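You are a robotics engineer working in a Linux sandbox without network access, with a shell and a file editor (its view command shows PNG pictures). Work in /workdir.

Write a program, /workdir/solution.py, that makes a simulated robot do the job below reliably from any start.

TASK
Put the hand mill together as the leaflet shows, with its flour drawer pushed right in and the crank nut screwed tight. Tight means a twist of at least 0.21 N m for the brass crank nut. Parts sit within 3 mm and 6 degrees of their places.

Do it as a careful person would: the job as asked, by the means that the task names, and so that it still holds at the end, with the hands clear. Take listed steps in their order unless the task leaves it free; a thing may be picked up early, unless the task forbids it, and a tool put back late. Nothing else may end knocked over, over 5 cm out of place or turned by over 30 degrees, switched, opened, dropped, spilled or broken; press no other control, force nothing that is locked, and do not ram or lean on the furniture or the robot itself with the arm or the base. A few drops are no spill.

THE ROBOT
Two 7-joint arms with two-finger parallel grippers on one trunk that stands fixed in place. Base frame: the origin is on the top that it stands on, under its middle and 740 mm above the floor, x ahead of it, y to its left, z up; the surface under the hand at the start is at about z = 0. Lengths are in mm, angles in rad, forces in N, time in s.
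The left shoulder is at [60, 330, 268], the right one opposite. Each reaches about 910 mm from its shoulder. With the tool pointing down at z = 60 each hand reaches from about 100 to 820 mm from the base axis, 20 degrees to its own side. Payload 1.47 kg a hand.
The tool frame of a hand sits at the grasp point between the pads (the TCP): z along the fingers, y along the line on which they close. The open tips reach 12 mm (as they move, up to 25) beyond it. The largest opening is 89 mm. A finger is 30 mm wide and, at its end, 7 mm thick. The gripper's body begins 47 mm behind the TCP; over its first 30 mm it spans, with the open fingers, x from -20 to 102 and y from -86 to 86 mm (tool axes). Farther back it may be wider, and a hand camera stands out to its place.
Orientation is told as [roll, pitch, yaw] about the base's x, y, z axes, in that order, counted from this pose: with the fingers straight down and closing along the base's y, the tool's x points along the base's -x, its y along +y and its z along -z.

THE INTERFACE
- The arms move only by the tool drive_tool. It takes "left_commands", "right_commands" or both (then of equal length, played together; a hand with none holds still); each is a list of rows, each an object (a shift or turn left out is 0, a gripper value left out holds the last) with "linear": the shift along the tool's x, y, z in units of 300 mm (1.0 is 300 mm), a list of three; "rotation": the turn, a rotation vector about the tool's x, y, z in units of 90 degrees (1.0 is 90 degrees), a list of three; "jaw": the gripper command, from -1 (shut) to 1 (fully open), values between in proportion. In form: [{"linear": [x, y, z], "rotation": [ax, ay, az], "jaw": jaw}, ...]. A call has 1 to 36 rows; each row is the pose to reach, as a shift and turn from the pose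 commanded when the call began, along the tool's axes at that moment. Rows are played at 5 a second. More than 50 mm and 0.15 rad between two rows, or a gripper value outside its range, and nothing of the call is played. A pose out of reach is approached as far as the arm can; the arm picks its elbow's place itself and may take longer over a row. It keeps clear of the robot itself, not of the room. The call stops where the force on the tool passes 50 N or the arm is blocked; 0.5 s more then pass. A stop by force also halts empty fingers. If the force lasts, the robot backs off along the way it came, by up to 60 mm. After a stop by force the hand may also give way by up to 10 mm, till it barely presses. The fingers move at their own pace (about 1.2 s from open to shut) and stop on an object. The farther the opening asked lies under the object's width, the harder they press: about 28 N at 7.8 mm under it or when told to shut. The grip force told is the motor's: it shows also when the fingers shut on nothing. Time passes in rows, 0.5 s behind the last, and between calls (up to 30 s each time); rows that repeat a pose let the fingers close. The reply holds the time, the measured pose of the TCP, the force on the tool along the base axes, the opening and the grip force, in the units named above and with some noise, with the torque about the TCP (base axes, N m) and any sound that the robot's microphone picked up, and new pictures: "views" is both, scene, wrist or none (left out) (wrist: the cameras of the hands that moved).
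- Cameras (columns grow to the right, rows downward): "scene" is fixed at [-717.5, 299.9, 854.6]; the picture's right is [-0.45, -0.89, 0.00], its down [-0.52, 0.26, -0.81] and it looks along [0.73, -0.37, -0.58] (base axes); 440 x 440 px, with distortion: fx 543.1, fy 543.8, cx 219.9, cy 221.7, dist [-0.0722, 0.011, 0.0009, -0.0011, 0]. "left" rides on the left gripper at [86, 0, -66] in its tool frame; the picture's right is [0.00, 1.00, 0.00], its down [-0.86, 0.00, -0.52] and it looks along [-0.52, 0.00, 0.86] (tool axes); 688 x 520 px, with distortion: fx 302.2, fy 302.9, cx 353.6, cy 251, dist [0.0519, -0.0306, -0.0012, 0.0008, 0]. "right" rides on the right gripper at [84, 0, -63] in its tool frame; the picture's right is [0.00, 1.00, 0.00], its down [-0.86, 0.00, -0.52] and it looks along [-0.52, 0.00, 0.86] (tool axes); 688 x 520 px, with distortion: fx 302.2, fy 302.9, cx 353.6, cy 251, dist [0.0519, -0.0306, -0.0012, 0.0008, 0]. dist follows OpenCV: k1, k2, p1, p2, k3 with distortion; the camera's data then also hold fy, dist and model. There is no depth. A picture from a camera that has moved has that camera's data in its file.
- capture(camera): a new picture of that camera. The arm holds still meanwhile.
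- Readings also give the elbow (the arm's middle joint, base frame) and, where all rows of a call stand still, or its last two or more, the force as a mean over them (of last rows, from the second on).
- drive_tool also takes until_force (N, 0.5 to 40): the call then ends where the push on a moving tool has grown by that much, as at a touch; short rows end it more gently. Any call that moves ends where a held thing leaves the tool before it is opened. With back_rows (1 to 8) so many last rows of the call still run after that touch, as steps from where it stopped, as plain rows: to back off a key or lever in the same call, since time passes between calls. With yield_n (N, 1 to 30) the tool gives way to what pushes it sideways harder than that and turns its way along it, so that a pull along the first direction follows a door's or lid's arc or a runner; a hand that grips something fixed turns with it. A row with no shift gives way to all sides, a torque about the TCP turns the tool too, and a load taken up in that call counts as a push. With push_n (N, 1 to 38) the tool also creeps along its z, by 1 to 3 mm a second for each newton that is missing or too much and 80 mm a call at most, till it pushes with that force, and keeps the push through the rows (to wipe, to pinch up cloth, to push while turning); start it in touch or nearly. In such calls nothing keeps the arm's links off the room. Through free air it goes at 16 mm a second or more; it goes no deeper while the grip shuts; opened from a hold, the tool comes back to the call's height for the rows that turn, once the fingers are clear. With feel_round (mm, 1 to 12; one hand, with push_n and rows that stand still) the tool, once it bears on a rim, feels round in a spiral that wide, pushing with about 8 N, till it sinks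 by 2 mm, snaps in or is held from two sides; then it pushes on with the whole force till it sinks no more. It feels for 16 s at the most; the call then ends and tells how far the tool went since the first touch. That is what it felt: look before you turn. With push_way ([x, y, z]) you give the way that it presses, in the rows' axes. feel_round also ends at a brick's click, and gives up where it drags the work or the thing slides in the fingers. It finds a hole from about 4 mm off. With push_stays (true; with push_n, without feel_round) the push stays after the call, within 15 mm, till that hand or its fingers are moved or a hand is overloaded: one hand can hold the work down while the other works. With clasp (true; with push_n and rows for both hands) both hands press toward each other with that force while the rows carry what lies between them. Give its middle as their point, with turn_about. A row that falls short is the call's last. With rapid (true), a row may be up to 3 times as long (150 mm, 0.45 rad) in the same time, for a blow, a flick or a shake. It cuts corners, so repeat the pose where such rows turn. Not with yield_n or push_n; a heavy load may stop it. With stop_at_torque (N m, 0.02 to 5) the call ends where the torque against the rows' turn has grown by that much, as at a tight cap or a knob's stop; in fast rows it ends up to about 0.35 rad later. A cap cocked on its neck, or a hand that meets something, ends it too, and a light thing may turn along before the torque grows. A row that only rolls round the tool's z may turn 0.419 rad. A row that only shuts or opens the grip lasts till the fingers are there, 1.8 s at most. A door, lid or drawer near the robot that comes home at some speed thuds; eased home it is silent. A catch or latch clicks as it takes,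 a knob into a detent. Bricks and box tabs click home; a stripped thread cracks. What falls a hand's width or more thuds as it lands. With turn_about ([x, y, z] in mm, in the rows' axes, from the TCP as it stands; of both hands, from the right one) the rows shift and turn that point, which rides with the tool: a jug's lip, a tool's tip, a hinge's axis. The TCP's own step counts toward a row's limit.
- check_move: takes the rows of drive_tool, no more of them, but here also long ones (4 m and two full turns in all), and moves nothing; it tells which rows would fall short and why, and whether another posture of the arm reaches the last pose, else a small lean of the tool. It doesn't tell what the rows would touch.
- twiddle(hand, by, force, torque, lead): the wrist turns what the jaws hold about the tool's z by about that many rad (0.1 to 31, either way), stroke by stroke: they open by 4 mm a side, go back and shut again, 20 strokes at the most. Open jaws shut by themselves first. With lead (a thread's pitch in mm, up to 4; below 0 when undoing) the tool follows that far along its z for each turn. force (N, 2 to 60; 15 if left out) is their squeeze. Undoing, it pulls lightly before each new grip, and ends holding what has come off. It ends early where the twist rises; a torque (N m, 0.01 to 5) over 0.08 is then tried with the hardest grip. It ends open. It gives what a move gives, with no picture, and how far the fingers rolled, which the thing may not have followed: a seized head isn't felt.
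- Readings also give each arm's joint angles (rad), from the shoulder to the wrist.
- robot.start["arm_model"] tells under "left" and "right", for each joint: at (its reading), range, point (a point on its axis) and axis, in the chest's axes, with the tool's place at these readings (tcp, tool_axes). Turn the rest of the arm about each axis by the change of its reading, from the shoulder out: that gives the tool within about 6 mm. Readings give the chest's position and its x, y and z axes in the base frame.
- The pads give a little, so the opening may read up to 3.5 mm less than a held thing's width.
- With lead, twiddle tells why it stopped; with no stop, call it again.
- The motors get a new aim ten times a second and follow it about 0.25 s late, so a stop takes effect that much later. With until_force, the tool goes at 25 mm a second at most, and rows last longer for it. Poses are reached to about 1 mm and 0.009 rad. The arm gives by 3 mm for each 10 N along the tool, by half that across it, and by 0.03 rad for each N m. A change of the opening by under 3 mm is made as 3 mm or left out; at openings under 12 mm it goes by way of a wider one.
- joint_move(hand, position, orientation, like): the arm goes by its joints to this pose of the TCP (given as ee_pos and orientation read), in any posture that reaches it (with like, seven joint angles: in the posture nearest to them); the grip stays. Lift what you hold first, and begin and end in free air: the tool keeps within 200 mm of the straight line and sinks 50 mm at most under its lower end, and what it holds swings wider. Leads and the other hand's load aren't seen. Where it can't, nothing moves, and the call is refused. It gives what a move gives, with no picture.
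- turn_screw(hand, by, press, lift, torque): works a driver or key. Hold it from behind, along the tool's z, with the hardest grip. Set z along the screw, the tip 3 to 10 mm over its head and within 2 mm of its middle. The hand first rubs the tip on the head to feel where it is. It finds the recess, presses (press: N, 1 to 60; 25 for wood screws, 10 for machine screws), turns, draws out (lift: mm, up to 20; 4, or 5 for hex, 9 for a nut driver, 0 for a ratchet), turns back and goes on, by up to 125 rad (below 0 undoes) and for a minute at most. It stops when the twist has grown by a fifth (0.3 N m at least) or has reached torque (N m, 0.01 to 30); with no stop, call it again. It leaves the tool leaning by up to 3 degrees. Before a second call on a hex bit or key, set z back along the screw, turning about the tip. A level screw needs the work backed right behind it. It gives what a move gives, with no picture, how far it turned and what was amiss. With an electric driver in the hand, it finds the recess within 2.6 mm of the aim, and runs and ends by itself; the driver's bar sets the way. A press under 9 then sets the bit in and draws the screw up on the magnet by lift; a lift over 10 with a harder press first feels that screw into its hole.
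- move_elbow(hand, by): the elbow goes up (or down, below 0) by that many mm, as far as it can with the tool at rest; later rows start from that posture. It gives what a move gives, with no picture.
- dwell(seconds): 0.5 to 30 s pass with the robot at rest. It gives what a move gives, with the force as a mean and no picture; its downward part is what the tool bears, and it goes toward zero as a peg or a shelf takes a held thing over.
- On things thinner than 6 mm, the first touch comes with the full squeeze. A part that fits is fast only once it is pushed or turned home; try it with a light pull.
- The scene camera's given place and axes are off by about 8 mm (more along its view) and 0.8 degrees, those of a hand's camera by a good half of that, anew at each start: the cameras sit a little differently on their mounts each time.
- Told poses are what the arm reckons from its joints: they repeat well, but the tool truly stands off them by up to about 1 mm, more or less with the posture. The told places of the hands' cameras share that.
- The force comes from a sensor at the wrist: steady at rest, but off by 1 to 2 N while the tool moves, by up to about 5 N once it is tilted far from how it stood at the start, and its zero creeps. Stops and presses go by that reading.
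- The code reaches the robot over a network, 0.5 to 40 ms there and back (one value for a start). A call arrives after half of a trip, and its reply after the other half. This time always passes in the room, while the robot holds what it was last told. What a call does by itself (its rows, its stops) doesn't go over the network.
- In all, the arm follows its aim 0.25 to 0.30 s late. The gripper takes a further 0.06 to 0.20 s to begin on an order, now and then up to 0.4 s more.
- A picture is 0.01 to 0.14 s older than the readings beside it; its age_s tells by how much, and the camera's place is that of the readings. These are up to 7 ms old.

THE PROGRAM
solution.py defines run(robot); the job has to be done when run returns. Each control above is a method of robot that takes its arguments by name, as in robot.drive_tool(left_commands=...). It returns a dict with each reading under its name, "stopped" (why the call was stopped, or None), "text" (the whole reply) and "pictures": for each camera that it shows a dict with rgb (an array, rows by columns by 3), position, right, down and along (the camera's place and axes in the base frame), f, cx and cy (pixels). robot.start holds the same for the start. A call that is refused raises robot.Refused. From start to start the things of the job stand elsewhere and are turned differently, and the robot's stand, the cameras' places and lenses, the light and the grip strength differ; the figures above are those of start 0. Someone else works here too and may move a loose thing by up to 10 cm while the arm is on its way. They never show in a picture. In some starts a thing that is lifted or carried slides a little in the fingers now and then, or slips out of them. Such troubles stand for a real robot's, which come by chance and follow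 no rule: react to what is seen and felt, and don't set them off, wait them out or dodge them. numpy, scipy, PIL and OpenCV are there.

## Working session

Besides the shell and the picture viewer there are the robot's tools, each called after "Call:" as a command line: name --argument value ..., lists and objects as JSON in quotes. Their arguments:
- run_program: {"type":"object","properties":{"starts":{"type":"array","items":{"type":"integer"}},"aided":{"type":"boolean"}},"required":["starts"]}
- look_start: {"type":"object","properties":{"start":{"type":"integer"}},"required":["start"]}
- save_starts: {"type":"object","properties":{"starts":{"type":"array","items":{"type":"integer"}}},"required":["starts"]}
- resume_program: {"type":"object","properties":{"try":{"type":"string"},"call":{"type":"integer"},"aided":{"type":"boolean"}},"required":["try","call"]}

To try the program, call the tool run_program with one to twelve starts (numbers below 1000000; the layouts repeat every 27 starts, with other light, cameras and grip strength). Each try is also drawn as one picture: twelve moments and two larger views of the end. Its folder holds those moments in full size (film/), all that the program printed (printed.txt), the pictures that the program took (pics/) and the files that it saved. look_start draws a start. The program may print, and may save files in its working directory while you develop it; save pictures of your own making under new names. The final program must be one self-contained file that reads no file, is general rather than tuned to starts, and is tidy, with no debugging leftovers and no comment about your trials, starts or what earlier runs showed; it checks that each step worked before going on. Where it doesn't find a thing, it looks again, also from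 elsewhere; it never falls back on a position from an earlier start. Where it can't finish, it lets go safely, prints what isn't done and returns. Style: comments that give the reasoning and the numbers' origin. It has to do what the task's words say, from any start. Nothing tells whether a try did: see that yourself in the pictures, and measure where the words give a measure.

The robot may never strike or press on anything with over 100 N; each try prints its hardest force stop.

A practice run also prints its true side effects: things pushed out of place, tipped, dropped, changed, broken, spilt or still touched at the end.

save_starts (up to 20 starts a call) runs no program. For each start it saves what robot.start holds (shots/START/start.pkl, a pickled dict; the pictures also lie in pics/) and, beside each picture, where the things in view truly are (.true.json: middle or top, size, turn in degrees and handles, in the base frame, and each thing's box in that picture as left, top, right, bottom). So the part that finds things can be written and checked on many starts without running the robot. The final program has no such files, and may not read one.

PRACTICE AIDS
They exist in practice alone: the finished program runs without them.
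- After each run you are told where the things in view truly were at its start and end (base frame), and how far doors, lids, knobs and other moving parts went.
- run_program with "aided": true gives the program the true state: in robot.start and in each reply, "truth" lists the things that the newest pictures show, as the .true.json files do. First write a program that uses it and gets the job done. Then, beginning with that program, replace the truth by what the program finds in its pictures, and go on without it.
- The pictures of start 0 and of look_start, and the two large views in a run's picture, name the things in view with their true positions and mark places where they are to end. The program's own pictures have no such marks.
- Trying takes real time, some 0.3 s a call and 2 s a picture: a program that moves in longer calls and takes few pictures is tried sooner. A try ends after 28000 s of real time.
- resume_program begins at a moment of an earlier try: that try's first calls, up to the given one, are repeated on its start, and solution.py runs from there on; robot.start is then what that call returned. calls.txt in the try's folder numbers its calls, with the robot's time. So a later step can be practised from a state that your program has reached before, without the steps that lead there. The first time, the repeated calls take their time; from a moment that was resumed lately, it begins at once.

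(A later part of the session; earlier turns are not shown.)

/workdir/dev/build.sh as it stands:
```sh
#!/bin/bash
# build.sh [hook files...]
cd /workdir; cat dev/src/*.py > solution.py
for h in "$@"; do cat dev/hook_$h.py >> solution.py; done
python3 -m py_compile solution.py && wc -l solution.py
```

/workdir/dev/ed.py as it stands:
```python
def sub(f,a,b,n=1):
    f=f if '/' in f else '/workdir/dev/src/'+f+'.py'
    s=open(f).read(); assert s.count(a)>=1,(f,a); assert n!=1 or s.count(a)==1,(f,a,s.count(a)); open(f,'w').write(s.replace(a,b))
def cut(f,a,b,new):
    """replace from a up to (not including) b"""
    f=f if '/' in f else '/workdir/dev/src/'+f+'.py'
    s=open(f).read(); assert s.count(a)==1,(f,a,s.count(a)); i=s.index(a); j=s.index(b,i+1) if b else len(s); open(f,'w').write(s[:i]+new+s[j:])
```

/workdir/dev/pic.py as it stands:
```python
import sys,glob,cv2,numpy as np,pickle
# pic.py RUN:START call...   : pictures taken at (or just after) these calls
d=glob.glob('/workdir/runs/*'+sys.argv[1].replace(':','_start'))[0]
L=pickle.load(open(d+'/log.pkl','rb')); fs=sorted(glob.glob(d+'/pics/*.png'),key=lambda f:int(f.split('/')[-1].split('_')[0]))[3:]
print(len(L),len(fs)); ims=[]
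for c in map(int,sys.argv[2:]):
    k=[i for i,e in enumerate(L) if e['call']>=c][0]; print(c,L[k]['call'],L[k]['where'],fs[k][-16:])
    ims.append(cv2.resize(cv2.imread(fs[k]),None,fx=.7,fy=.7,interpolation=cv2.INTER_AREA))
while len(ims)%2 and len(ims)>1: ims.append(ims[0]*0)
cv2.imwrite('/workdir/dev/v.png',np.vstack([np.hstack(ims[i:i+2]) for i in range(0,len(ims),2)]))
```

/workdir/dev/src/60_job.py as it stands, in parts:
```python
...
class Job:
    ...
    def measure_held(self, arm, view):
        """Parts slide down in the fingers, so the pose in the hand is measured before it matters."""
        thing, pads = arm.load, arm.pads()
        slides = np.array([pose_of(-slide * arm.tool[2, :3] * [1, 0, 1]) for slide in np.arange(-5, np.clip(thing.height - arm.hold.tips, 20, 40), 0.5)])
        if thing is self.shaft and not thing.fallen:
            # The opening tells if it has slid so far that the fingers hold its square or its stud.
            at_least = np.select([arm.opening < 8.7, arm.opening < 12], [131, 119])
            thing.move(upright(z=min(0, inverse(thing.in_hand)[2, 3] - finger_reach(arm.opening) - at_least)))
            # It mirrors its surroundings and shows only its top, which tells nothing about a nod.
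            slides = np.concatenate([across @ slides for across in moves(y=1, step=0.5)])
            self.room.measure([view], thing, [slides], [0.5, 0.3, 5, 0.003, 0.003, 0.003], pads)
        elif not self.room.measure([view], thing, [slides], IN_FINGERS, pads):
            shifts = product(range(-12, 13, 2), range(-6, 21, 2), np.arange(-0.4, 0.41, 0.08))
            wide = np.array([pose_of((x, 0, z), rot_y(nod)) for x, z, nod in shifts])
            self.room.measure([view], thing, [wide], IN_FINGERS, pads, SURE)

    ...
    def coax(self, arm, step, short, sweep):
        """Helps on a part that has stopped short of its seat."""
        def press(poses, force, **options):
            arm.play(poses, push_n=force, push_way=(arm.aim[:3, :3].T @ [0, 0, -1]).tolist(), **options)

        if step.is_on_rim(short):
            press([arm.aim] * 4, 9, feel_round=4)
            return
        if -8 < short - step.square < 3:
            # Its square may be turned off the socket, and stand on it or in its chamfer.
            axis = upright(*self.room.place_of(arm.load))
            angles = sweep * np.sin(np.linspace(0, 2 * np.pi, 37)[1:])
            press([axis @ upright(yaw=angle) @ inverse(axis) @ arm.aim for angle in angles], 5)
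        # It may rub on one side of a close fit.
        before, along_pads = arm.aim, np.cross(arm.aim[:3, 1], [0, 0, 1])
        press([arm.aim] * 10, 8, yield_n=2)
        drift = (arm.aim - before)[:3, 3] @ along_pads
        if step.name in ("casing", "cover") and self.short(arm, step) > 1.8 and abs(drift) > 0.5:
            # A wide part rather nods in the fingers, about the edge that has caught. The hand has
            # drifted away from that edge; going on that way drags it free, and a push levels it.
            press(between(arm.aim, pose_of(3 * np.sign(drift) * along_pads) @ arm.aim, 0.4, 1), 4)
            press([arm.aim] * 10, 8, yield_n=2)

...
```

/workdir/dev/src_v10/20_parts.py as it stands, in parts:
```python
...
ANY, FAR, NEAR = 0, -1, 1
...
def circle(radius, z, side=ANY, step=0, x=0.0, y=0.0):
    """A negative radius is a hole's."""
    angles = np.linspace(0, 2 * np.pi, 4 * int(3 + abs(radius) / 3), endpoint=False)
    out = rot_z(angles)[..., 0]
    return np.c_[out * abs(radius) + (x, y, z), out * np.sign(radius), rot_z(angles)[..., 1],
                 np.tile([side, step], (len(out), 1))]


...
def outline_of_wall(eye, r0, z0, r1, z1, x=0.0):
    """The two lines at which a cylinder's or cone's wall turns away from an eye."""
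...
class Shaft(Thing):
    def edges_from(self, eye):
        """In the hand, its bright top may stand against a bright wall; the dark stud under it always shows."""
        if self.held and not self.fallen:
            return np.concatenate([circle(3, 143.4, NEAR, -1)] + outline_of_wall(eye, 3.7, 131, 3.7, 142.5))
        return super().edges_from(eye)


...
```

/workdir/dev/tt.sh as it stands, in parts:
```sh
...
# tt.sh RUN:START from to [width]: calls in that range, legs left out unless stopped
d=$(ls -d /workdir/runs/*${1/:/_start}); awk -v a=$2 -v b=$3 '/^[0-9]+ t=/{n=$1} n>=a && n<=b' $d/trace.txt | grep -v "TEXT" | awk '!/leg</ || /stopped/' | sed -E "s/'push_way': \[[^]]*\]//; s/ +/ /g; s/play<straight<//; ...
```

View /workdir/dev/v.png

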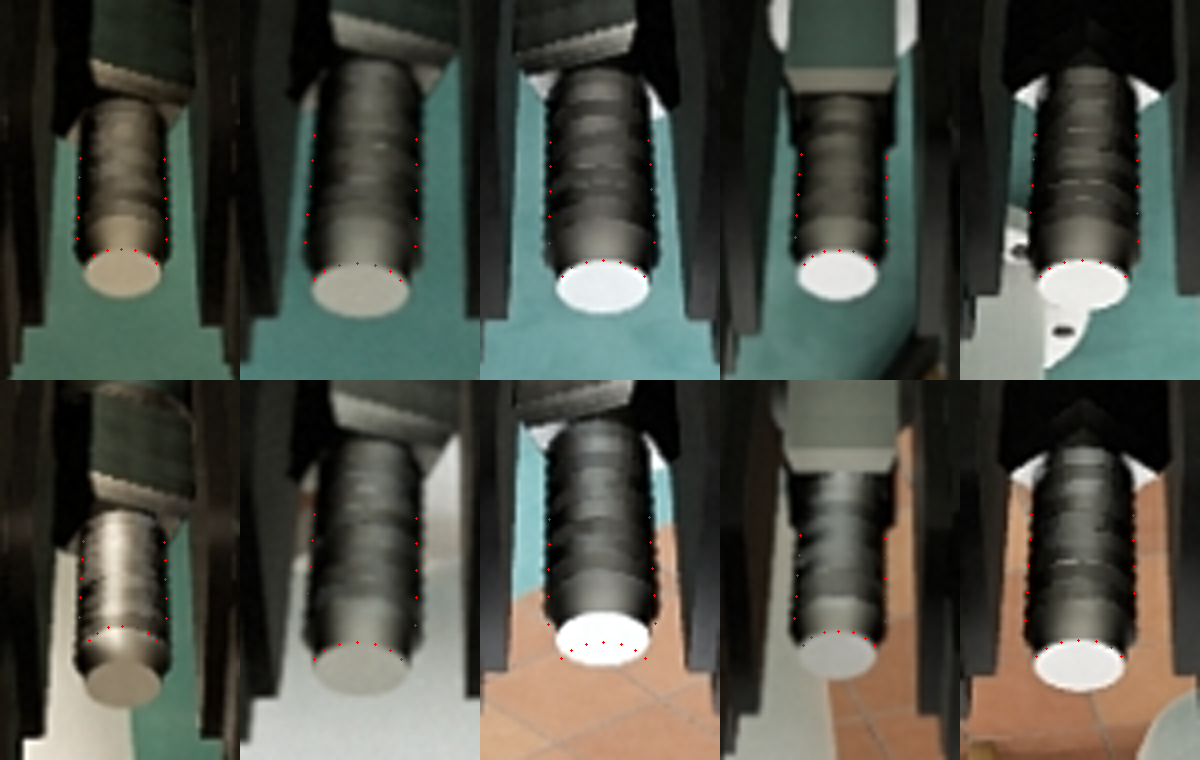

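```bash
cd /workdir/dev; cat > e.py <<'EOF'
from ed import *
sub('20_parts','''            return np.concatenate([circle(3, 143.4, NEAR, -1)] + outline_of_wall(eye, 3.7, 131, 3.7, 142.5))''','''            return np.concatenate([circle(3, 143.4, NEAR, -1), circle(3, 143.4, FAR)] + outline_of_wall(eye, 3.9, 131, 3.9, 141))''')
sub('60_job','''        if -8 < short - step.square < 3:
''','''        if step.square - (8 if step.host == "base" else np.inf) < short < step.square + 3:
''')
EOF
python3 e.py; OMP_NUM_THREADS=1 python3 t_slid.py
```

```text
037:15 14.4 1.00/-0.0 1.00/0.4 0.76/-1.5
037:17 14.4 0.96/0.1 1.00/-0.3 0.88/-0.8 0.92/-1.0
037:21 14.4 1.00/-2.5 1.00/-1.0 1.00/-1.1
037:25 14.4 1.00/-0.2 0.72/-2.7 1.00/-0.3
037:26 14.4 1.00/-2.0 1.00/-1.7 0.84/-2.1
037:5 14.4 0.88/-0.9 1.00/0.1 1.00/-0.4
038:108 14.4 1.00/-1.6 1.00/-1.8 0.84/-1.9
038:109 14.4 0.92/0.9 1.00/0.6 1.00/-0.0
038:110 14.4 1.00/-0.3 1.00/-0.9 0.68/-5.4
038:111 14.4 1.00/-1.3 1.00/-1.6 1.00/-1.4 0.92/-1.7
038:112 14.4 0.92/-1.1 1.00/-1.1 1.00/-1.4 1.00/-1.1
038:114 14.4 1.00/-1.0 1.00/-1.8 0.84/-2.2
038:115 14.4 1.00/-0.2 1.00/-0.0 1.00/-0.3 1.00/-0.7
038:116 14.3 1.00/-1.2 1.00/-1.1 1.00/-2.1
038:118 14.4 1.00/-1.6 1.00/-1.4 0.96/-2.6
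038:119 14.4 1.00/0.6 1.00/-0.2 1.00/-0.4 1.00/-0.3
039:117 14.4 0.96/-2.2 1.00/-1.4 0.88/-2.2
039:120 10.1 0.96/-1.1 1.00/-0.6 1.00/-1.1 0.92/-1.0
039:121 10.0 0.96/-1.0 0.84/-0.5 0.88/-1.2 0.92/-1.4
039:122 14.5 1.00/-1.4 0.96/-0.8 0.68/-5.1 0.96/-1.7
039:124 14.4 1.00/-0.4 1.00/-0.1 0.88/-1.6
039:126 14.3 0.96/1.6 1.00/1.3 1.00/0.4
```

```bash
cd /workdir/dev; cat > e.py <<'EOF'
from ed import *
sub('60_job','''[0.5, 0.3, 5, 0.003, 0.003, 0.003], pads)''','''[0.5, 0.3, 5, 0.003, 0.003, 0.003], pads, 0.75)''')
EOF
python3 e.py; sed -i 's/hand_spheres(e\[.opening.\]\[n\])/hand_spheres(max(e["opening"][n],19*bool(e["load"] and n==e["arm"])))/' data.py; export OMP_NUM_THREADS=1 OPENBLAS_NUM_THREADS=1; (python3 sim.py 0 1 2 3 4 5 6 7 8 9 10 11 12 13 > /tmp/s1.txt 2>&1 &  python3 sim.py 14 15 16 17 18 20 21 22 23 24 25 26 > /tmp/s2.txt 2>&1; wait); cat /tmp/s1.txt /tmp/s2.txt | cut -c1-150
```

```text
0 calls 275 26 s
1 calls 276 11 s
2 calls 246 15 s
3 calls 271 14 s
4 calls 257 33 s
5 calls 263 15 s
6 calls 268 13 s
7 calls 307 20 s
8 calls 256 10 s
9 calls 261 10 s
10 calls 255 13 s
11 calls 295 18 s
12 calls 297 17 s
13 calls 339 25 s
14 calls 278 28 s
15 calls 265 12 s
16 calls 283 11 s
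17 calls 265 15 s
18 calls 275 12 s
20 calls 246 14 s
    TROUBLE crank the left arm could not follow its way
21 calls 320 32 s
22 calls 288 11 s
23 calls 273 11 s
24 calls 269 17 s
25 calls 276 18 s
26 calls 268 11 s
```

```bash
cd /workdir/dev; ./build.sh log
```

```text
2926 solution.py
```

Call:
run_program --starts '[120,122,127,128,130,131,132]' --aided true

```text
start 120: the program ran to its end; ended at 738 s after 352 calls; force stops 0; side effects: none; picture: runs/040_start120/film.png
truly, at the start (base frame, mm): hand mill base middle [364.0, -52.0, 49.0], turned -144.0 degrees; flour drawer middle [194.0, -131.0, 20.0], turned 15.0 degrees; grey bed stone middle [305.0, -191.0, 12.0], turned -124.0 degrees; beige runner stone middle [475.0, -261.0, 20.0], turned 15.0 degrees; stone casing middle [240.0, 123.0, 33.0], turned -161.0 degrees; mill cover middle [74.0, 104.0, 14.0], turned -114.0 degrees; blue hopper middle [206.0, -292.0, 30.0], turned 47.0 degrees; drive shaft middle [663.0, -242.0, 80.0], turned -14.0 degrees; mill crank middle [296.0, 323.0, 23.0], turned 53.0 degrees; brass crank nut middle [398.0, -219.0, 9.0], turned 125.0 degrees; mill leaflet middle [555.0, 63.0, 133.0], turned -41.0 degrees; shaft holder middle [663.0, -242.0, 20.0], turned -14.0 degrees
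truly, at the end (base frame, mm): hand mill base middle [364.0, -52.0, 49.0], turned -144.0 degrees; beige runner stone middle [375.0, -68.0, 106.0], turned -139.0 degrees; stone casing middle [375.0, -68.0, 95.0], turned 148.0 degrees; mill cover middle [376.0, -68.0, 135.0], turned -166.0 degrees; blue hopper middle [376.0, -68.0, 164.0], turned -5.0 degrees; drive shaft middle [375.0, -68.0, 182.0], turned 127.0 degrees; mill crank middle [372.0, -71.0, 251.0], turned -143.0 degrees; brass crank nut middle [375.0, -68.0, 248.0], turned -167.0 degrees
cpu 47 calls 352 pics 64 MB 458

start 122: the program ran to its end; ended at 1750 s after 1086 calls; force stops 0; side effects: none; picture: runs/040_start122/film.png
truly, at the start (base frame, mm): hand mill base middle [88.0, -135.0, 49.0], turned -91.0 degrees; flour drawer middle [266.0, -129.0, 20.0], turned -26.0 degrees; grey bed stone middle [308.0, -261.0, 12.0], turned 58.0 degrees; beige runner stone middle [221.0, -540.0, 20.0], turned 108.0 degrees; stone casing middle [433.0, -303.0, 33.0], turned -70.0 degrees; mill cover middle [393.0, -93.0, 14.0], turned 116.0 degrees; blue hopper middle [175.0, -423.0, 30.0], turned 107.0 degrees; drive shaft middle [419.0, -592.0, 80.0], turned -78.0 degrees; mill crank middle [252.0, 63.0, 23.0], turned 121.0 degrees; brass crank nut middle [393.0, -450.0, 9.0], turned -143.0 degrees; mill leaflet middle [626.0, -207.0, 133.0], turned -89.0 degrees; shaft holder middle [419.0, -592.0, 20.0], turned -78.0 degrees
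truly, at the end (base frame, mm): hand mill base middle [88.0, -135.0, 49.0], turned -91.0 degrees; flour drawer middle [58.0, -136.0, 35.0], turned -91.0 degrees; stone casing middle [108.0, -136.0, 95.0], turned -70.0 degrees; mill cover middle [108.0, -136.0, 135.0], turned 47.0 degrees; blue hopper middle [108.0, -136.0, 164.0], turned 152.0 degrees; drive shaft middle [108.0, -136.0, 182.0], turned 138.0 degrees; mill crank middle [128.0, -155.0, 177.0], turned 40.0 degrees; brass crank nut middle [393.0, -450.0, 9.0], turned -143.0 degrees
TROUBLE drawer the drawer slipped out of the fingers
TROUBLE ->  drawer [ -12. -137.  216.] err [-210. -331.  206.] tilt 0/90 call 59
TROUBLE drawer the drawer is not where it was
TROUBLE ->  drawer [188. 205.  31.] err [ 0. -0.  1.] tilt 89/90 call 93
TROUBLE drawer the fingers did not get round the drawer
TROUBLE ->  drawer [188. 204.  31.] err [  4. -13.  -0.] tilt 90/90 call 153
TROUBLE drawer there is no free way for the drawer
TROUBLE drawer the drawer slipped out of the fingers
TROUBLE ->  drawer [417. 359.   0.] err [-1. -0.  0.] tilt 0/0 call 262
TROUBLE shaft the shaft slipped out of the fingers
TROUBLE ->  shaft [ 456. -424.    7.] err [ 0. -1. -0.] tilt 90/90 call 474
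TROUBLE crank the crank slipped out of the fingers
TROUBLE ->  crank [ 108. -140.  273.] err [-17.  18. 119.] tilt 0/180 call 659
TROUBLE crank cannot find the crank
TROUBLE ->  crank [ 108. -140.  273.] err [-17.  18. 119.] tilt 0/180 call 763
TROUBLE crank cannot find the crank
TROUBLE ->  crank [ 108. -140.  273.] err [-17.  18. 119.] tilt 0/180 call 874
TROUBLE crank cannot find the crank
TROUBLE ->  crank [ 108. -140.  273.] err [-17.  18. 119.] tilt 0/180 call 986
TROUBLE crank cannot find the crank
TROUBLE ->  crank [ 108. -140.  273.] err [-17.  18. 119.] tilt 0/180 call 1081
TROUBLE crank cannot find the crank
Not done: crank, nut (cannot find the crank).
cpu 242 calls 1086 pics 314 MB 1754

start 127: the program ran to its end; ended at 709 s after 346 calls; force stops 0; side effects: none; picture: runs/040_start127/film.png
truly, at the start (base frame, mm): hand mill base middle [366.0, -189.0, 49.0], turned -49.0 degrees; flour drawer middle [142.0, -232.0, 20.0], turned -45.0 degrees; grey bed stone middle [392.0, -399.0, 12.0], turned 134.0 degrees; beige runner stone middle [457.0, -333.0, 20.0], turned -145.0 degrees; stone casing middle [275.0, -2.0, 33.0], turned -93.0 degrees; blue hopper middle [547.0, -247.0, 30.0], turned 155.0 degrees; drive shaft middle [722.0, -302.0, 80.0], turned -70.0 degrees; mill crank middle [224.0, 112.0, 23.0], turned -147.0 degrees; brass crank nut middle [607.0, -393.0, 9.0], turned 174.0 degrees; mill leaflet middle [587.0, 24.0, 133.0], turned -44.0 degrees
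truly, at the end (base frame, mm): hand mill base middle [366.0, -189.0, 49.0], turned -49.0 degrees; flour drawer middle [344.0, -209.0, 35.0], turned -49.0 degrees; grey bed stone middle [381.0, -176.0, 74.0], turned 130.0 degrees; beige runner stone middle [381.0, -176.0, 106.0], turned 46.0 degrees; stone casing middle [380.0, -176.0, 95.0], turned -141.0 degrees; mill cover middle [381.0, -176.0, 135.0], turned -37.0 degrees; blue hopper middle [381.0, -176.0, 164.0], turned 176.0 degrees; drive shaft middle [381.0, -176.0, 182.0], turned 133.0 degrees; mill crank middle [385.0, -180.0, 251.0], turned -47.0 degrees; brass crank nut middle [381.0, -176.0, 248.0], turned -70.0 degrees
cpu 47 calls 346 pics 65 MB 477

start 128: the program ran to its end; ended at 670 s after 323 calls; force stops 0; side effects: none; picture: runs/040_start128/film.png
truly, at the start (base frame, mm): hand mill base middle [415.0, -108.0, 49.0], turned 42.0 degrees; flour drawer middle [153.0, -222.0, 20.0], turned 148.0 degrees; grey bed stone middle [426.0, -347.0, 12.0], turned -93.0 degrees; beige runner stone middle [600.0, -237.0, 20.0], turned 62.0 degrees; stone casing middle [287.0, 19.0, 33.0], turned -88.0 degrees; mill cover middle [127.0, -12.0, 14.0], turned -45.0 degrees; blue hopper middle [250.0, -314.0, 30.0], turned 48.0 degrees; drive shaft middle [759.0, -263.0, 80.0], turned -66.0 degrees; mill crank middle [94.0, 120.0, 23.0], turned -171.0 degrees; brass crank nut middle [645.0, -342.0, 9.0], turned 134.0 degrees; mill leaflet middle [609.0, 34.0, 133.0], turned -50.0 degrees
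truly, at the end (base frame, mm): hand mill base middle [415.0, -108.0, 49.0], turned 42.0 degrees; flour drawer middle [435.0, -130.0, 35.0], turned 42.0 degrees; beige runner stone middle [402.0, -93.0, 106.0], turned -135.0 degrees; stone casing middle [402.0, -94.0, 95.0], turned -69.0 degrees; mill cover middle [402.0, -93.0, 135.0], turned 42.0 degrees; blue hopper middle [402.0, -94.0, 164.0], turned -16.0 degrees; drive shaft middle [402.0, -93.0, 182.0], turned -137.0 degrees; mill crank middle [405.0, -90.0, 251.0], turned 43.0 degrees; brass crank nut middle [402.0, -93.0, 248.0], turned -69.0 degrees
cpu 42 calls 323 pics 61 MB 471

start 130: the program ran to its end; ended at 842 s after 410 calls; force stops 0; side effects: none; picture: runs/040_start130/film.png
truly, at the start (base frame, mm): hand mill base middle [402.0, -122.0, 49.0], turned -68.0 degrees; flour drawer middle [180.0, 76.0, 20.0], turned -145.0 degrees; grey bed stone middle [219.0, -411.0, 12.0], turned 168.0 degrees; stone casing middle [467.0, 82.0, 33.0], turned 32.0 degrees; mill cover middle [330.0, 225.0, 14.0], turned -159.0 degrees; blue hopper middle [240.0, -301.0, 30.0], turned 104.0 degrees; drive shaft middle [459.0, -398.0, 80.0], turned -104.0 degrees; mill crank middle [541.0, 268.0, 23.0], turned 86.0 degrees; brass crank nut middle [348.0, -356.0, 9.0], turned -82.0 degrees; shaft holder middle [459.0, -398.0, 20.0], turned -104.0 degrees; mill leaflet middle [656.0, -100.0, 133.0], turned -87.0 degrees
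truly, at the end (base frame, mm): hand mill base middle [402.0, -122.0, 49.0], turned -68.0 degrees; flour drawer middle [374.0, -134.0, 35.0], turned -68.0 degrees; stone casing middle [421.0, -114.0, 95.0], turned -13.0 degrees; mill cover middle [421.0, -114.0, 135.0], turned -159.0 degrees; blue hopper middle [421.0, -115.0, 164.0], turned -169.0 degrees; drive shaft middle [421.0, -114.0, 182.0], turned -160.0 degrees; mill crank middle [423.0, -118.0, 251.0], turned -67.0 degrees; brass crank nut middle [421.0, -115.0, 248.0], turned -178.0 degrees
TROUBLE runner stone the runner stone slipped out of the fingers
TROUBLE ->  runner stone [  69. -105.    0.] err [0. 1. 0.] tilt 0/0 call 126
cpu 47 calls 410 pics 74 MB 379

start 131: the program ran to its end; ended at 1405 s after 732 calls; force stops 0; side effects: none; picture: runs/040_start131/film.png
truly, at the start (base frame, mm): hand mill base middle [345.0, -119.0, 49.0], turned -168.0 degrees; flour drawer middle [171.0, 31.0, 20.0], turned -22.0 degrees; grey bed stone middle [252.0, -361.0, 12.0], turned -101.0 degrees; beige runner stone middle [148.0, -108.0, 20.0], turned -33.0 degrees; stone casing middle [454.0, 118.0, 33.0], turned 141.0 degrees; mill cover middle [172.0, 161.0, 14.0], turned -84.0 degrees; blue hopper middle [501.0, -303.0, 30.0], turned -103.0 degrees; drive shaft middle [519.0, -426.0, 80.0], turned -64.0 degrees; mill crank middle [491.0, 266.0, 23.0], turned -137.0 degrees; brass crank nut middle [307.0, -433.0, 9.0], turned -142.0 degrees; shaft holder middle [519.0, -426.0, 20.0], turned -64.0 degrees; mill leaflet middle [675.0, -43.0, 133.0], turned -90.0 degrees
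truly, at the end (base frame, mm): hand mill base middle [345.0, -119.0, 49.0], turned -168.0 degrees; flour drawer middle [339.0, -90.0, 35.0], turned -168.0 degrees; stone casing middle [348.0, -139.0, 95.0], turned 105.0 degrees; mill cover middle [348.0, -139.0, 135.0], turned -4.0 degrees; blue hopper middle [348.0, -139.0, 164.0], turned -91.0 degrees; mill crank middle [344.0, -140.0, 251.0], turned -167.0 degrees; brass crank nut middle [348.0, -139.0, 248.0], turned -55.0 degrees
TROUBLE drawer the fingers did not get round the drawer
TROUBLE ->  drawer [102. -39.   0.] err [1. 0. 0.] tilt 0/0 call 53
TROUBLE bed stone the bed stone slipped out of the fingers
TROUBLE ->  bed stone [ 251. -359.    0.] err [-0.  1.  0.] tilt 0/0 call 148
TROUBLE runner stone the runner stone slipped out of the fingers
TROUBLE ->  runner stone [ 218. -103.    0.] err [-0.  1.  0.] tilt 0/0 call 205
TROUBLE shaft the shaft slipped out of the fingers
TROUBLE ->  shaft [ 463. -235.    7.] err [-1.  0. -1.] tilt 90/90 call 329
TROUBLE shaft the shaft slipped out of the fingers
TROUBLE ->  shaft [369. 138.   7.] err [ 0. -0. -1.] tilt 91/90 call 373
TROUBLE crank the crank slipped out of the fingers
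TROUBLE ->  crank [509.  90.  30.] err [ 2. -3.  0.] tilt 164/167 call 494
TROUBLE crank the crank slipped out of the fingers
TROUBLE ->  crank [505.  91.  29.] err [ 0. -1. -1.] tilt 166/167 call 533
TROUBLE crank the fingers did not get round the crank
TROUBLE ->  crank [505.  92.  29.] err [ 7.  6. -1.] tilt 166/167 call 570
cpu 100 calls 732 pics 143 MB 396

start 132: the program ran to its end; ended at 752 s after 362 calls; force stops 0; side effects: none; picture: runs/040_start132/film.png
truly, at the start (base frame, mm): hand mill base middle [429.0, -153.0, 49.0], turned 79.0 degrees; flour drawer middle [210.0, -76.0, 20.0], turned -128.0 degrees; grey bed stone middle [444.0, -475.0, 12.0], turned 137.0 degrees; beige runner stone middle [272.0, -349.0, 20.0], turned 152.0 degrees; stone casing middle [335.0, 24.0, 33.0], turned -155.0 degrees; mill cover middle [122.0, 154.0, 14.0], turned -123.0 degrees; blue hopper middle [652.0, -243.0, 30.0], turned 44.0 degrees; drive shaft middle [718.0, -339.0, 80.0], turned -68.0 degrees; mill crank middle [294.0, 175.0, 23.0], turned 28.0 degrees; brass crank nut middle [514.0, -299.0, 9.0], turned -86.0 degrees; shaft holder middle [718.0, -339.0, 20.0], turned -68.0 degrees; mill leaflet middle [619.0, 44.0, 133.0], turned -45.0 degrees
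truly, at the end (base frame, mm): hand mill base middle [429.0, -153.0, 49.0], turned 79.0 degrees; flour drawer middle [458.0, -159.0, 35.0], turned 79.0 degrees; grey bed stone middle [409.0, -149.0, 74.0], turned 168.0 degrees; beige runner stone middle [410.0, -149.0, 106.0], turned 172.0 degrees; stone casing middle [410.0, -149.0, 95.0], turned -144.0 degrees; mill cover middle [410.0, -149.0, 135.0], turned -179.0 degrees; blue hopper middle [410.0, -149.0, 164.0], turned 100.0 degrees; drive shaft middle [410.0, -149.0, 182.0], turned -12.0 degrees; mill crank middle [410.0, -145.0, 251.0], turned 80.0 degrees; brass crank nut middle [410.0, -149.0, 248.0], turned -80.0 degrees
cpu 49 calls 362 pics 67 MB 478
```

```bash
cd /workdir/dev; d=$(ls -d /workdir/runs/040*start122); n=$(grep -n "crank slipped" $d/trace.txt | head -1 | cut -d: -f1); sed -n "$((n-32)),$((n+16))p" $d/trace.txt | sed -E "s/ +/ /g; s/play<straight<//" | cut -c1-215; n=$(grep -n "drawer slipped" $d/trace.txt | head -1 | cut -d: -f1); echo; sed -n "$((n-8)),$((n+22))p" $d/trace.txt | sed -E "s/ +/ /g; s/play<straight<//" | cut -c1-200
```

```text
536 t=864.3 r go<lower_home 1 aim [ 107.9 -138.3 353.7] off [ 0.1 0.2 -0.3] [-1. 2. 1.] F [ 0.2 -0.6 -2.8] M [0.08 0.04 0. ] w 14.5 
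537 t=866.5 r lower_home<fit_part 8 {'until_force': 5.0} aim [ 107.5 -137.8 323.7] off [ 0. -0.1 -0.3] [-1. 2. 1.] F [ 0.5 -0.8 -2.7] M [0.12 0.08 0.01] w 14.5 
538 t=874.3 r lower<lower_home 36 {'until_force': 5.0} aim [ 107.5 -137.8 280.6] off [-0.4 -0.3 -0.1] [-1. 2. 1.] F [ 0.1 -0.5 -3. ] M [ 0.09 -0.01 0. ] w 14.5 
539 t=880.8 r lower<lower_home 36 {'until_force': 5.0} aim [ 107.5 -137.8 237.4] off [ -0.3 -0.7 -11.7] [2. 2. 1.] F [-0.1 0. -1.2] M [0.11 0.01 0. ] w 14.5 stopped in row 30 (right hand): touch 
# m measure_held shaft 1.0 [0. 0.3 0.1] [ 0. -0. 0.]
# shaft short 13.3 [-0.1 0. -1.2]
541 t=888.7 r play<press<coax<lower_home 36 {'push_n': 5, 'push_way': [0.001999998666666933, 0.004999969166737707, 0.999985500051708]} aim [ 107.6 -137.2 249.1] off [-0. -0.6 13.4] [-2. -2. 0.] F [-0.9 -0.2 4.5] M [
 TEXT t: 888.7 | right joints allow a turn about the tool's z of: [1.396, -6.109]
542 t=891.2 r play<press<coax<lower_home 10 {'push_n': 8, 'push_way': [0.003999989333341865, 0.0029999715000700237, 0.9999875000500412], 'yield_n': 2} aim [ 107.8 -136.6 235.7] off [-0.1 0.3 -0. ] [ 2. 0. -0.] F [-0
 TEXT t: 891.2 | right joints allow a turn about the tool's z of: [1.396, -6.109]
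543 t=892.7 r lower<lower_home 4 {'until_force': 5.0} aim [ 107.6 -136.8 231.8] off [-0.1 -0.2 -3.9] [ 0. 2. -0.] F [-0.6 -0.6 -0.7] M [ 0.08 0. -0.03] w 14.5 stopped in row 4 (right hand): touch 
# m measure_held shaft 1.0 [ 0. -0.2 -0.1] [-0. -0. -0.]
# shaft short 0.0 [-0.6 -0.6 -0.7]
545 t=893.9 r play<grip<let_go<fit_part 1 aim [ 107.6 -136.6 235.7] off [ 0.4 1.2 -0. ] [0. 0. 0.] F [ 0. -1. -1.1] M [0.15 0. 0. ] w 23.7 
546 t=896.5 r go<let_go 10 aim [ 107.6 -136.6 353.7] off [ 1.1 1.2 -0. ] [2. 0. 1.] F [-0.1 -0.8 -1.2] M [ 0.11 -0.02 0. ] w 23.7 
# m check base 0.9 [0.2 0.3 0.2] [ 0. -0. -0.]
# m fit_part shaft 0.94 [2.8 2.3 0. ] [-0. 0. 0.]
# shaft sits [ 1.87 0.46 110.01 0. -0. -0.8 ]
# plan crank (np.float64(1.7), 'right', np.float64(0.0), array([ 0.9 , 0.06, 0.21, 2.34, -0.02, 0.74, -0.99])) False
548 t=898.1 r play<grip<pick<fetch 1 aim [ 107.6 -136.6 353.7] off [ 1. 1.1 -0.3] [0. 0. 0.] F [ 0.1 -0.6 -1.3] M [0.1 0.02 0. ] w 39.6 
549 t=901.5 r leg<<genexpr><try_travel<travel 0 aim [254.1 59.3 110. ] off [-0.4 0.1 -0.2] [ 2. 2. -1.] F [-0.1 -0.6 -1.1] M [ 0.08 -0.01 0. ] w 39.6 
# m check crank 0.99 [-0.2 0. 0.3] [-0. 0. -0.]
551 t=902.3 r go<close_on 1 aim [254.2 59.2 110. ] off [-0.3 -0.1 0. ] [ 2. 2. -2.] F [ 0.1 -0.5 -1.1] M [0.08 0.02 0.01] w 39.6 
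552 t=907.1 r close_on<pick 21 {'until_force': 5.0} aim [254.2 59.2 26.4] off [ 0.7 0.5 -0.2] [ 2. 2. -2.] F [-0.1 -0.8 -1.1] M [ 0.12 -0.02 0. ] w 39.6 
553 t=908.5 r play<grip<close_on<pick 1 aim [254.2 59.2 26.4] off [ 0.3 -0.3 -0.2] [ 2. 2. -2.] F [ 0.1 -0.5 -1.3] M [ 0.12 0.03 -0.01] w 24.8 
554 t=911.2 r go<pick 11 aim [254.2 59.2 110. ] off [ 0.2 -0.2 0.4] [ 2. 2. -2.] F [ 0.1 -0.7 -2.3] M [0.1 0.02 0.01] w 24.8 
# m measure_held crank 0.81 [ 0.9 -0.6 -0.6] [ 0. -0.01 0. ]
556 t=912.9 r leg<leg<leg<<genexpr> 0 aim [246.5 21.6 186.4] off [-0.2 0.3 -0.5] [-0. -2. 4.] F [ 0.1 -0.3 -2.1] M [0.03 0.01 0.01] w 24.8 
557 t=914.0 r leg<leg<leg<<genexpr> 0 aim [225.6 -27.1 253.7] off [-0.2 0.2 -0. ] [1. 0. 2.] F [ 0. -0.7 -2.4] M [0.09 0.01 0. ] w 24.8 
558 t=915.1 r leg<leg<leg<<genexpr> 0 aim [194.8 -85.4 305.8] off [-0.6 0.2 -0.1] [ 2. -1. 1.] F [ 0.2 -0.7 -2.1] M [0.09 0.02 0. ] w 24.8 
559 t=916.2 r leg<leg<leg<<genexpr> 0 aim [ 158.8 -151. 339.5] off [ 0.1 0.5 -0.5] [3. 0. 1.] F [ 0.1 -0.8 -2.1] M [0.1 0.02 0. ] w 24.8 
560 t=917.6 r leg<<genexpr><try_travel<bring 0 aim [ 108.2 -140.3 299.2] off [-0.5 0. 0.1] [ 2. -0. 3.] F [ 0.1 -0.8 -1.1] M [0.11 0.02 0.01] w 0.0 stopped (right hand): the held thing left the tool; the commanded p
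# TROUBLE crank the crank slipped out of the fingers
561 t=919.2 r play<grip<recover<_recover2 1 aim [ 107.8 -140.6 299. ] off [0. 0. 0.] [0. 0. 0.] F [-0.1 -0.8 -1.2] M [ 0.12 -0.01 0.01] w 34.0 
562 t=920.9 r play<rise<recover<_recover2 3 {'until_force': 15} aim [ 107.8 -140.6 329. ] off [-0.2 0.2 -0.5] [0. 0. 0.] F [ 0. -0.6 -1.5] M [0.09 0. 0. ] w 34.0 
563 t=923.8 r leg<look_round<recover<_recover2 0 aim [ 107.9 -140.9 329.3] off [-0.2 0. 0.1] [ 4. 1. -2.] F [ 0.2 -0.8 -1.3] M [0.12 0.03 0.01] w 34.0 
565 t=926.4 r leg<look_round<recover<_recover2 0 aim [ 107.6 -140.8 328.6] off [ 0.2 -0. -0.2] [-0. -0. 2.] F [ 0.1 -0.5 -1.4] M [0.07 0.01 0. ] w 34.0 
567 t=928.9 r leg<look_round<recover<_recover2 0 aim [ 107.5 -140.7 328. ] off [-0.2 0.2 -0.6] [ 2. 3. -3.] F [ 0.1 -0.5 -1.1] M [0.06 0.01 0. ] w 34.0 
569 t=931.5 r leg<look_round<recover<_recover2 0 aim [ 107.9 -140.7 328. ] off [ 0.3 -0.4 0.1] [ 1. 3. -0.] F [-0.1 -0.3 -1.4] M [ 0.05 -0.01 0.01] w 34.0 
# m check base 0.8 [-0.3 0.3 -0.6] [ 0. -0.01 -0. ]
571 t=938.5 r leg<<genexpr><try_travel<go_to_lookout 0 aim [ 100. -120. 335.] off [-0.2 0.1 -0. ] [ 3. -4. -3.] F [ 0. -0.6 -1.4] M [0.1 0. 0. ] w 34.0 
573 t=941.0 r leg<look_round<look_from<find 0 aim [ 99.5 -119.9 335. ] off [-0.4 0.3 -0. ] [ 2. -1. -1.] F [ 0. -1. -1.1] M [ 0.14 -0.01 0. ] w 34.0 
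575 t=943.6 r leg<look_round<look_from<find 0 aim [ 99.7 -119.7 335.3] off [-0. 0.2 0.5] [-0. -1. -1.] F [ 0.2 -0.9 -1.3] M [0.13 0.03 0. ] w 34.0 
577 t=946.1 r leg<look_round<look_from<find 0 aim [ 99.7 -119.9 335.2] off [-0.1 -0.1 0.3] [-1. -1. 2.] F [ 0.1 -0.9 -1.2] M [0.12 0. 0.01] w 34.0 
579 t=951.0 r leg<<genexpr><try_travel<go_to_lookout 0 aim [ 180. -120. 335.] off [ 0.7 -0.3 -0.2] [-4. -5. 3.] F [ 0.2 -0.7 -1.5] M [0.1 0.02 0. ] w 34.0 
581 t=953.5 r leg<look_round<look_from<find 0 aim [ 180.3 -121. 334.9] off [ 0.3 -0.4 0. ] [-2. 1. -2.] F [ 0. -0.7 -1.4] M [ 0.1 -0.01 0.01] w 34.0 
583 t=956.1 r leg<look_round<look_from<find 0 aim [ 180. -120.6 334.4] off [-0.2 0.4 -0.2] [-2. -0. -3.] F [ 0. -0.5 -1.3] M [0.07 0. 0.01] w 34.0 
585 t=958.7 r leg<look_round<look_from<find 0 aim [ 180.4 -120.9 334.4] off [-0.2 0.2 0. ] [-3. -0. 3.] F [ 0. -0.8 -1.4] M [0.12 0. 0.01] w 34.0 
587 t=963.8 r leg<<genexpr><try_travel<go_to_lookout 0 aim [100. 0. 279.2] off [0.3 0.6 0.3] [ 2. -0. -1.] F [ 0.1 -0.7 -1. ] M [0.11 0.01 0. ] w 34.0 

42 t=80.1 l leg<leg<leg<leg 0 aim [356.3 492.2 273.6] off [0.5 0.1 0.4] [1. 4. 2.] F [ 0.6 -0.2 0.2] M [0.01 0.11 0.02] w 55.9 
43 t=82.1 l leg<leg<leg<leg 0 aim [348.9 465. 245.2] off [-0. 0.2 -0.1] [-1. 1. 1.] F [0.5 0.1 0.4] M [-0.05 0.04 0.03] w 55.9 
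44 t=83.3 l leg<leg<leg<leg 0 aim [332.3 428.7 186.9] off [0. 0.7 0. ] [-3. -0. -2.] F [0.1 0.2 0.3] M [-0.08 -0.03 0.03] w 55.9 
45 t=84.6 l leg<leg<leg<leg 0 aim [299.1 379.8 128.7] off [0.2 0. 0.3] [ 2. 2. -1.] F [ 0.4 -0.1 0.5] M [-0.08 -0.04 0.03] w 55.9 
46 t=85.9 l leg<leg<leg<leg 0 aim [260.2 316.2 101. ] off [ 0.1 -0.1 0.4] [-4. -2. -2.] F [0.5 0.1 0.3] M [-0.07 -0.02 0.06] w 55.9 
47 t=87.1 l leg<leg<leg<leg 0 aim [234.9 251.8 121.7] off [-0.6 0.8 0.1] [-2. -1. -1.] F [ 0.4 -0.2 0. ] M [-0.01 -0.01 0.01] w 55.9 
48 t=88.3 l leg<leg<leg<leg 0 aim [230.8 214.1 188.3] off [ 0.1 0.7 -0.3] [-2. 0. -0.] F [ 0.2 -0.4 -0.1] M [ 0.02 0. -0.04] w 55.9 
49 t=89.7 l leg<leg<leg<leg 0 aim [233.1 213.4 232.5] off [ 0. 0.9 -0.6] [ 5. 0. -2.] F [ 0.3 -0.1 0.6] M [-0.01 -0.01 0. ] w 16.1 stopped (left hand): the held thing left the tool; the commanded pose
# TROUBLE drawer the drawer slipped out of the fingers
50 t=91.5 l play<grip<recover<_recover2 1 aim [233. 213.9 233.4] off [ 0. -0.1 0.1] [0. 0. 0.] F [ 0.1 -0.2 0.6] M [ 0. -0.03 -0.01] w 64.9 
51 t=93.8 l play<rise<recover<_recover2 4 {'until_force': 15} aim [233. 213.9 278.4] off [0.1 0.4 0.7] [0. 0. 0.] F [0.1 0. 0.1] M [-0.01 0. 0. ] w 64.9 
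52 t=95.8 l leg<look_round<recover<_recover2 0 aim [232.3 214.4 277.9] off [ 0.5 -0. 0. ] [-4. -0. 0.] F [ 0.6 -0.1 0.6] M [-0.01 0.02 0.02] w 64.4 
54 t=98.3 l leg<look_round<recover<_recover2 0 aim [231.8 214.2 278.3] off [-0.5 0.5 0.1] [-2. -1. -1.] F [0.5 0. 0.4] M [-0.01 0.03 0.02] w 64.4 
56 t=100.8 l leg<look_round<recover<_recover2 0 aim [231.8 214.8 278.4] off [-0.6 0.1 0.1] [3. 1. 1.] F [ 0.2 -0.6 0.4] M [ 0.06 0. -0.03] w 64.9 
58 t=103.3 l leg<look_round<recover<_recover2 0 aim [231.6 215. 278.9] off [ 0.5 -0.2 -0.2] [-2. -2. -2.] F [0.7 0. 0.7] M [-0.03 0.03 0.02] w 64.9 
# m check crank 0.98 [ 1.8 -0.5 2. ] [ 0. -0. 0.]
# TROUBLE -> drawer [ -12. -137. 216.] err [-210. -331. 206.] tilt 0/90 call 59
# plan drawer (np.float64(3.3), 'right', np.float64(0.4), array([ 2.49, -0.98, -0.11, 2.56, -0.47, 1.68, -1.26])) False
60 t=106.5 l leg<leg<<genexpr><try_travel 0 aim [213.4 482.1 158.3] off [ 0.5 0.1 -0.2] [-4. 1. -3.] F [ 0.5 -0.4 0.2] M [ 0.03 0. -0.06] w 64.9 
61 t=108.6 l leg<leg<leg<<genexpr> 0 aim [ 58.1 593.4 216.3] off [-0.2 1.4 -0.1] [0. 1. 1.] F [ 0.5 -0.2 0.1] M [ 0.02 0.06 -0.04] w 64.4 
62 t=110.8 l leg<leg<leg<<genexpr> 0 aim [-126.6 552.2 335. ] off [ 0. 0.8 -0.1] [ 0. -2. 1.] F [ 0.7 -0.3 0.1] M [0.04 0.1 0. ] w 64.4 
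63 t=112.2 r play<grip<pick<fetch 1 aim [-126.6 -552.2 335. ] off [ 0.1 -0.3 0.5] [-0. -3. -3.] F [ 0. 0.2 -0.1] M [-0.03 0. 0. ] w 69.9 
64 t=114.3 r leg<leg<leg<<genexpr> 0 aim [ 151.1 -575.8 327.3] off [ 0.4 -0.7 -0.4] [-0. -0. -6.] F [-0.1 0. -0.3] M [-0.01 -0.02 0.01] w 69.9 
65 t=116.4 r leg<leg<leg<<genexpr> 0 aim [ 294.9 -373.4 320.8] off [ 0.1 -0.5 -0.3] [-4. -0. -4.] F [-0.4 0.2 0.1] M [-0.02 -0.06 0.02] w 69.9 
66 t=118.4 r leg<leg<leg<<genexpr> 0 aim [ 209.4 -166.4 315. ] off [0.6 0. 0.2] [-1. -3. 0.] F [-0.5 0.1 -0.1] M [ 0.01 -0.07 0.01] w 69.9 
67 t=120.4 r leg<leg<leg<<genexpr> 0 aim [ 6.1 -126.1 309.8] off [0.4 0. 0.1] [ 1. -2. -1.] F [0.2 0. 0.2] M [-0.01 0.04 -0.01] w 69.9 
# m check drawer 0.0 [0. 0. 0.] [0. 0. 0.]
# TROUBLE drawer the drawer is not where it was
69 t=121.3 r play<grip<recover<_recover2 1 aim [ 6.1 -126.1 309.8] off [ 0.3 -0.1 0.6] [ 3. 2. -1.] F [0.1 0. 0.1] M [-0.01 0.02 -0.02] w 69.9 
70 t=123.0 r play<rise<recover<_recover2 3 {'until_force': 15} aim [ 6.1 -126.1 339.8] off [ 0.2 -0.5 -0.2] [ 3. 2. -1.] F [-0.1 0. 0. ] M [-0.01 -0.03 -0.03] w 69.9 
71 t=125.0 r leg<look_round<recover<_recover2 0 aim [ 5.9 -126.7 339.8] off [ 0. -0.1 0.1] [1. 1. 0.] F [-0.2 0.1 0.2] M [-0.01 -0.02 -0.04] w 69.9 
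```

```bash
cd /workdir/dev; python3 pic.py 040:122 653 655 657 659
```

```text
314 314
653 653 look_round ics/709_left.png
655 655 look_round ics/711_left.png
657 657 look_round ics/713_left.png
659 659 look_round ics/715_left.png
```

View /workdir/dev/v.png

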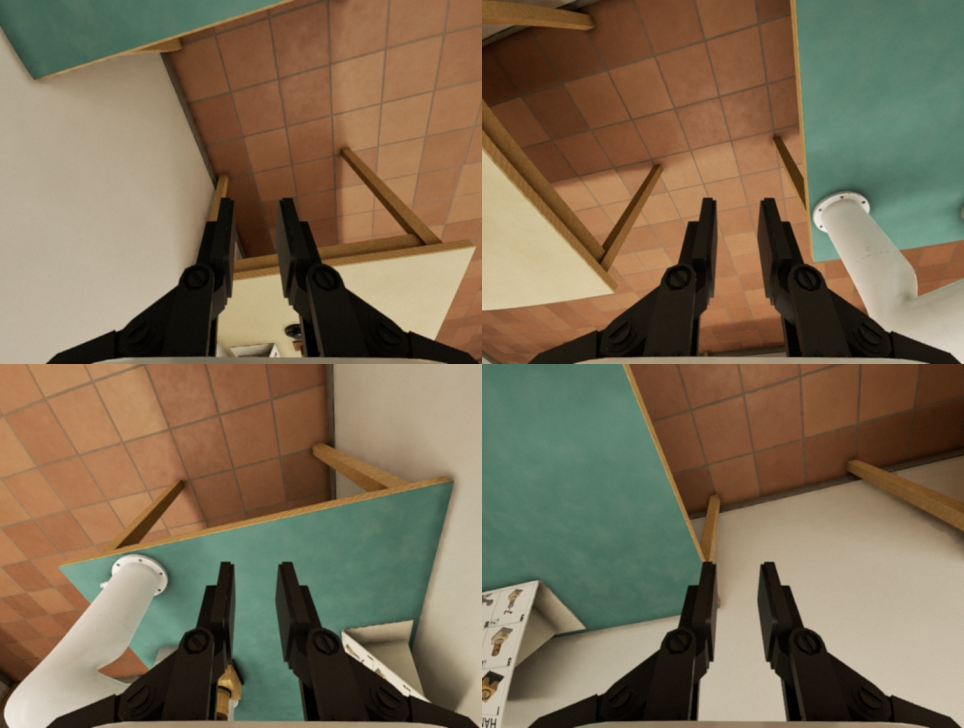

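```bash
cd /workdir; ls; wc -l dev/src/*.py; cat dev/build.sh; ls runs 2>/dev/null | tail -5
```

```text
__pycache__
dev
pics
runs
shots
solution.py
start0
   168 dev/src/00_head.py
   141 dev/src/10_kin.py
   140 dev/src/20_parts.py
    97 dev/src/22_mill.py
   127 dev/src/30_view.py
   135 dev/src/32_fit.py
    98 dev/src/34_find.py
   136 dev/src/36_hunt.py
   393 dev/src/40_move.py
   326 dev/src/50_room.py
   155 dev/src/55_plan.py
   121 dev/src/57_right.py
   780 dev/src/60_job.py
  2817 total
#!/bin/bash
# build.sh [hook files...]
cd /workdir; cat dev/src/*.py > solution.py
for h in "$@"; do cat dev/hook_$h.py >> solution.py; done
python3 -m py_compile solution.py && wc -l solution.py
040_start127
040_start128
040_start130
040_start131
040_start132
```

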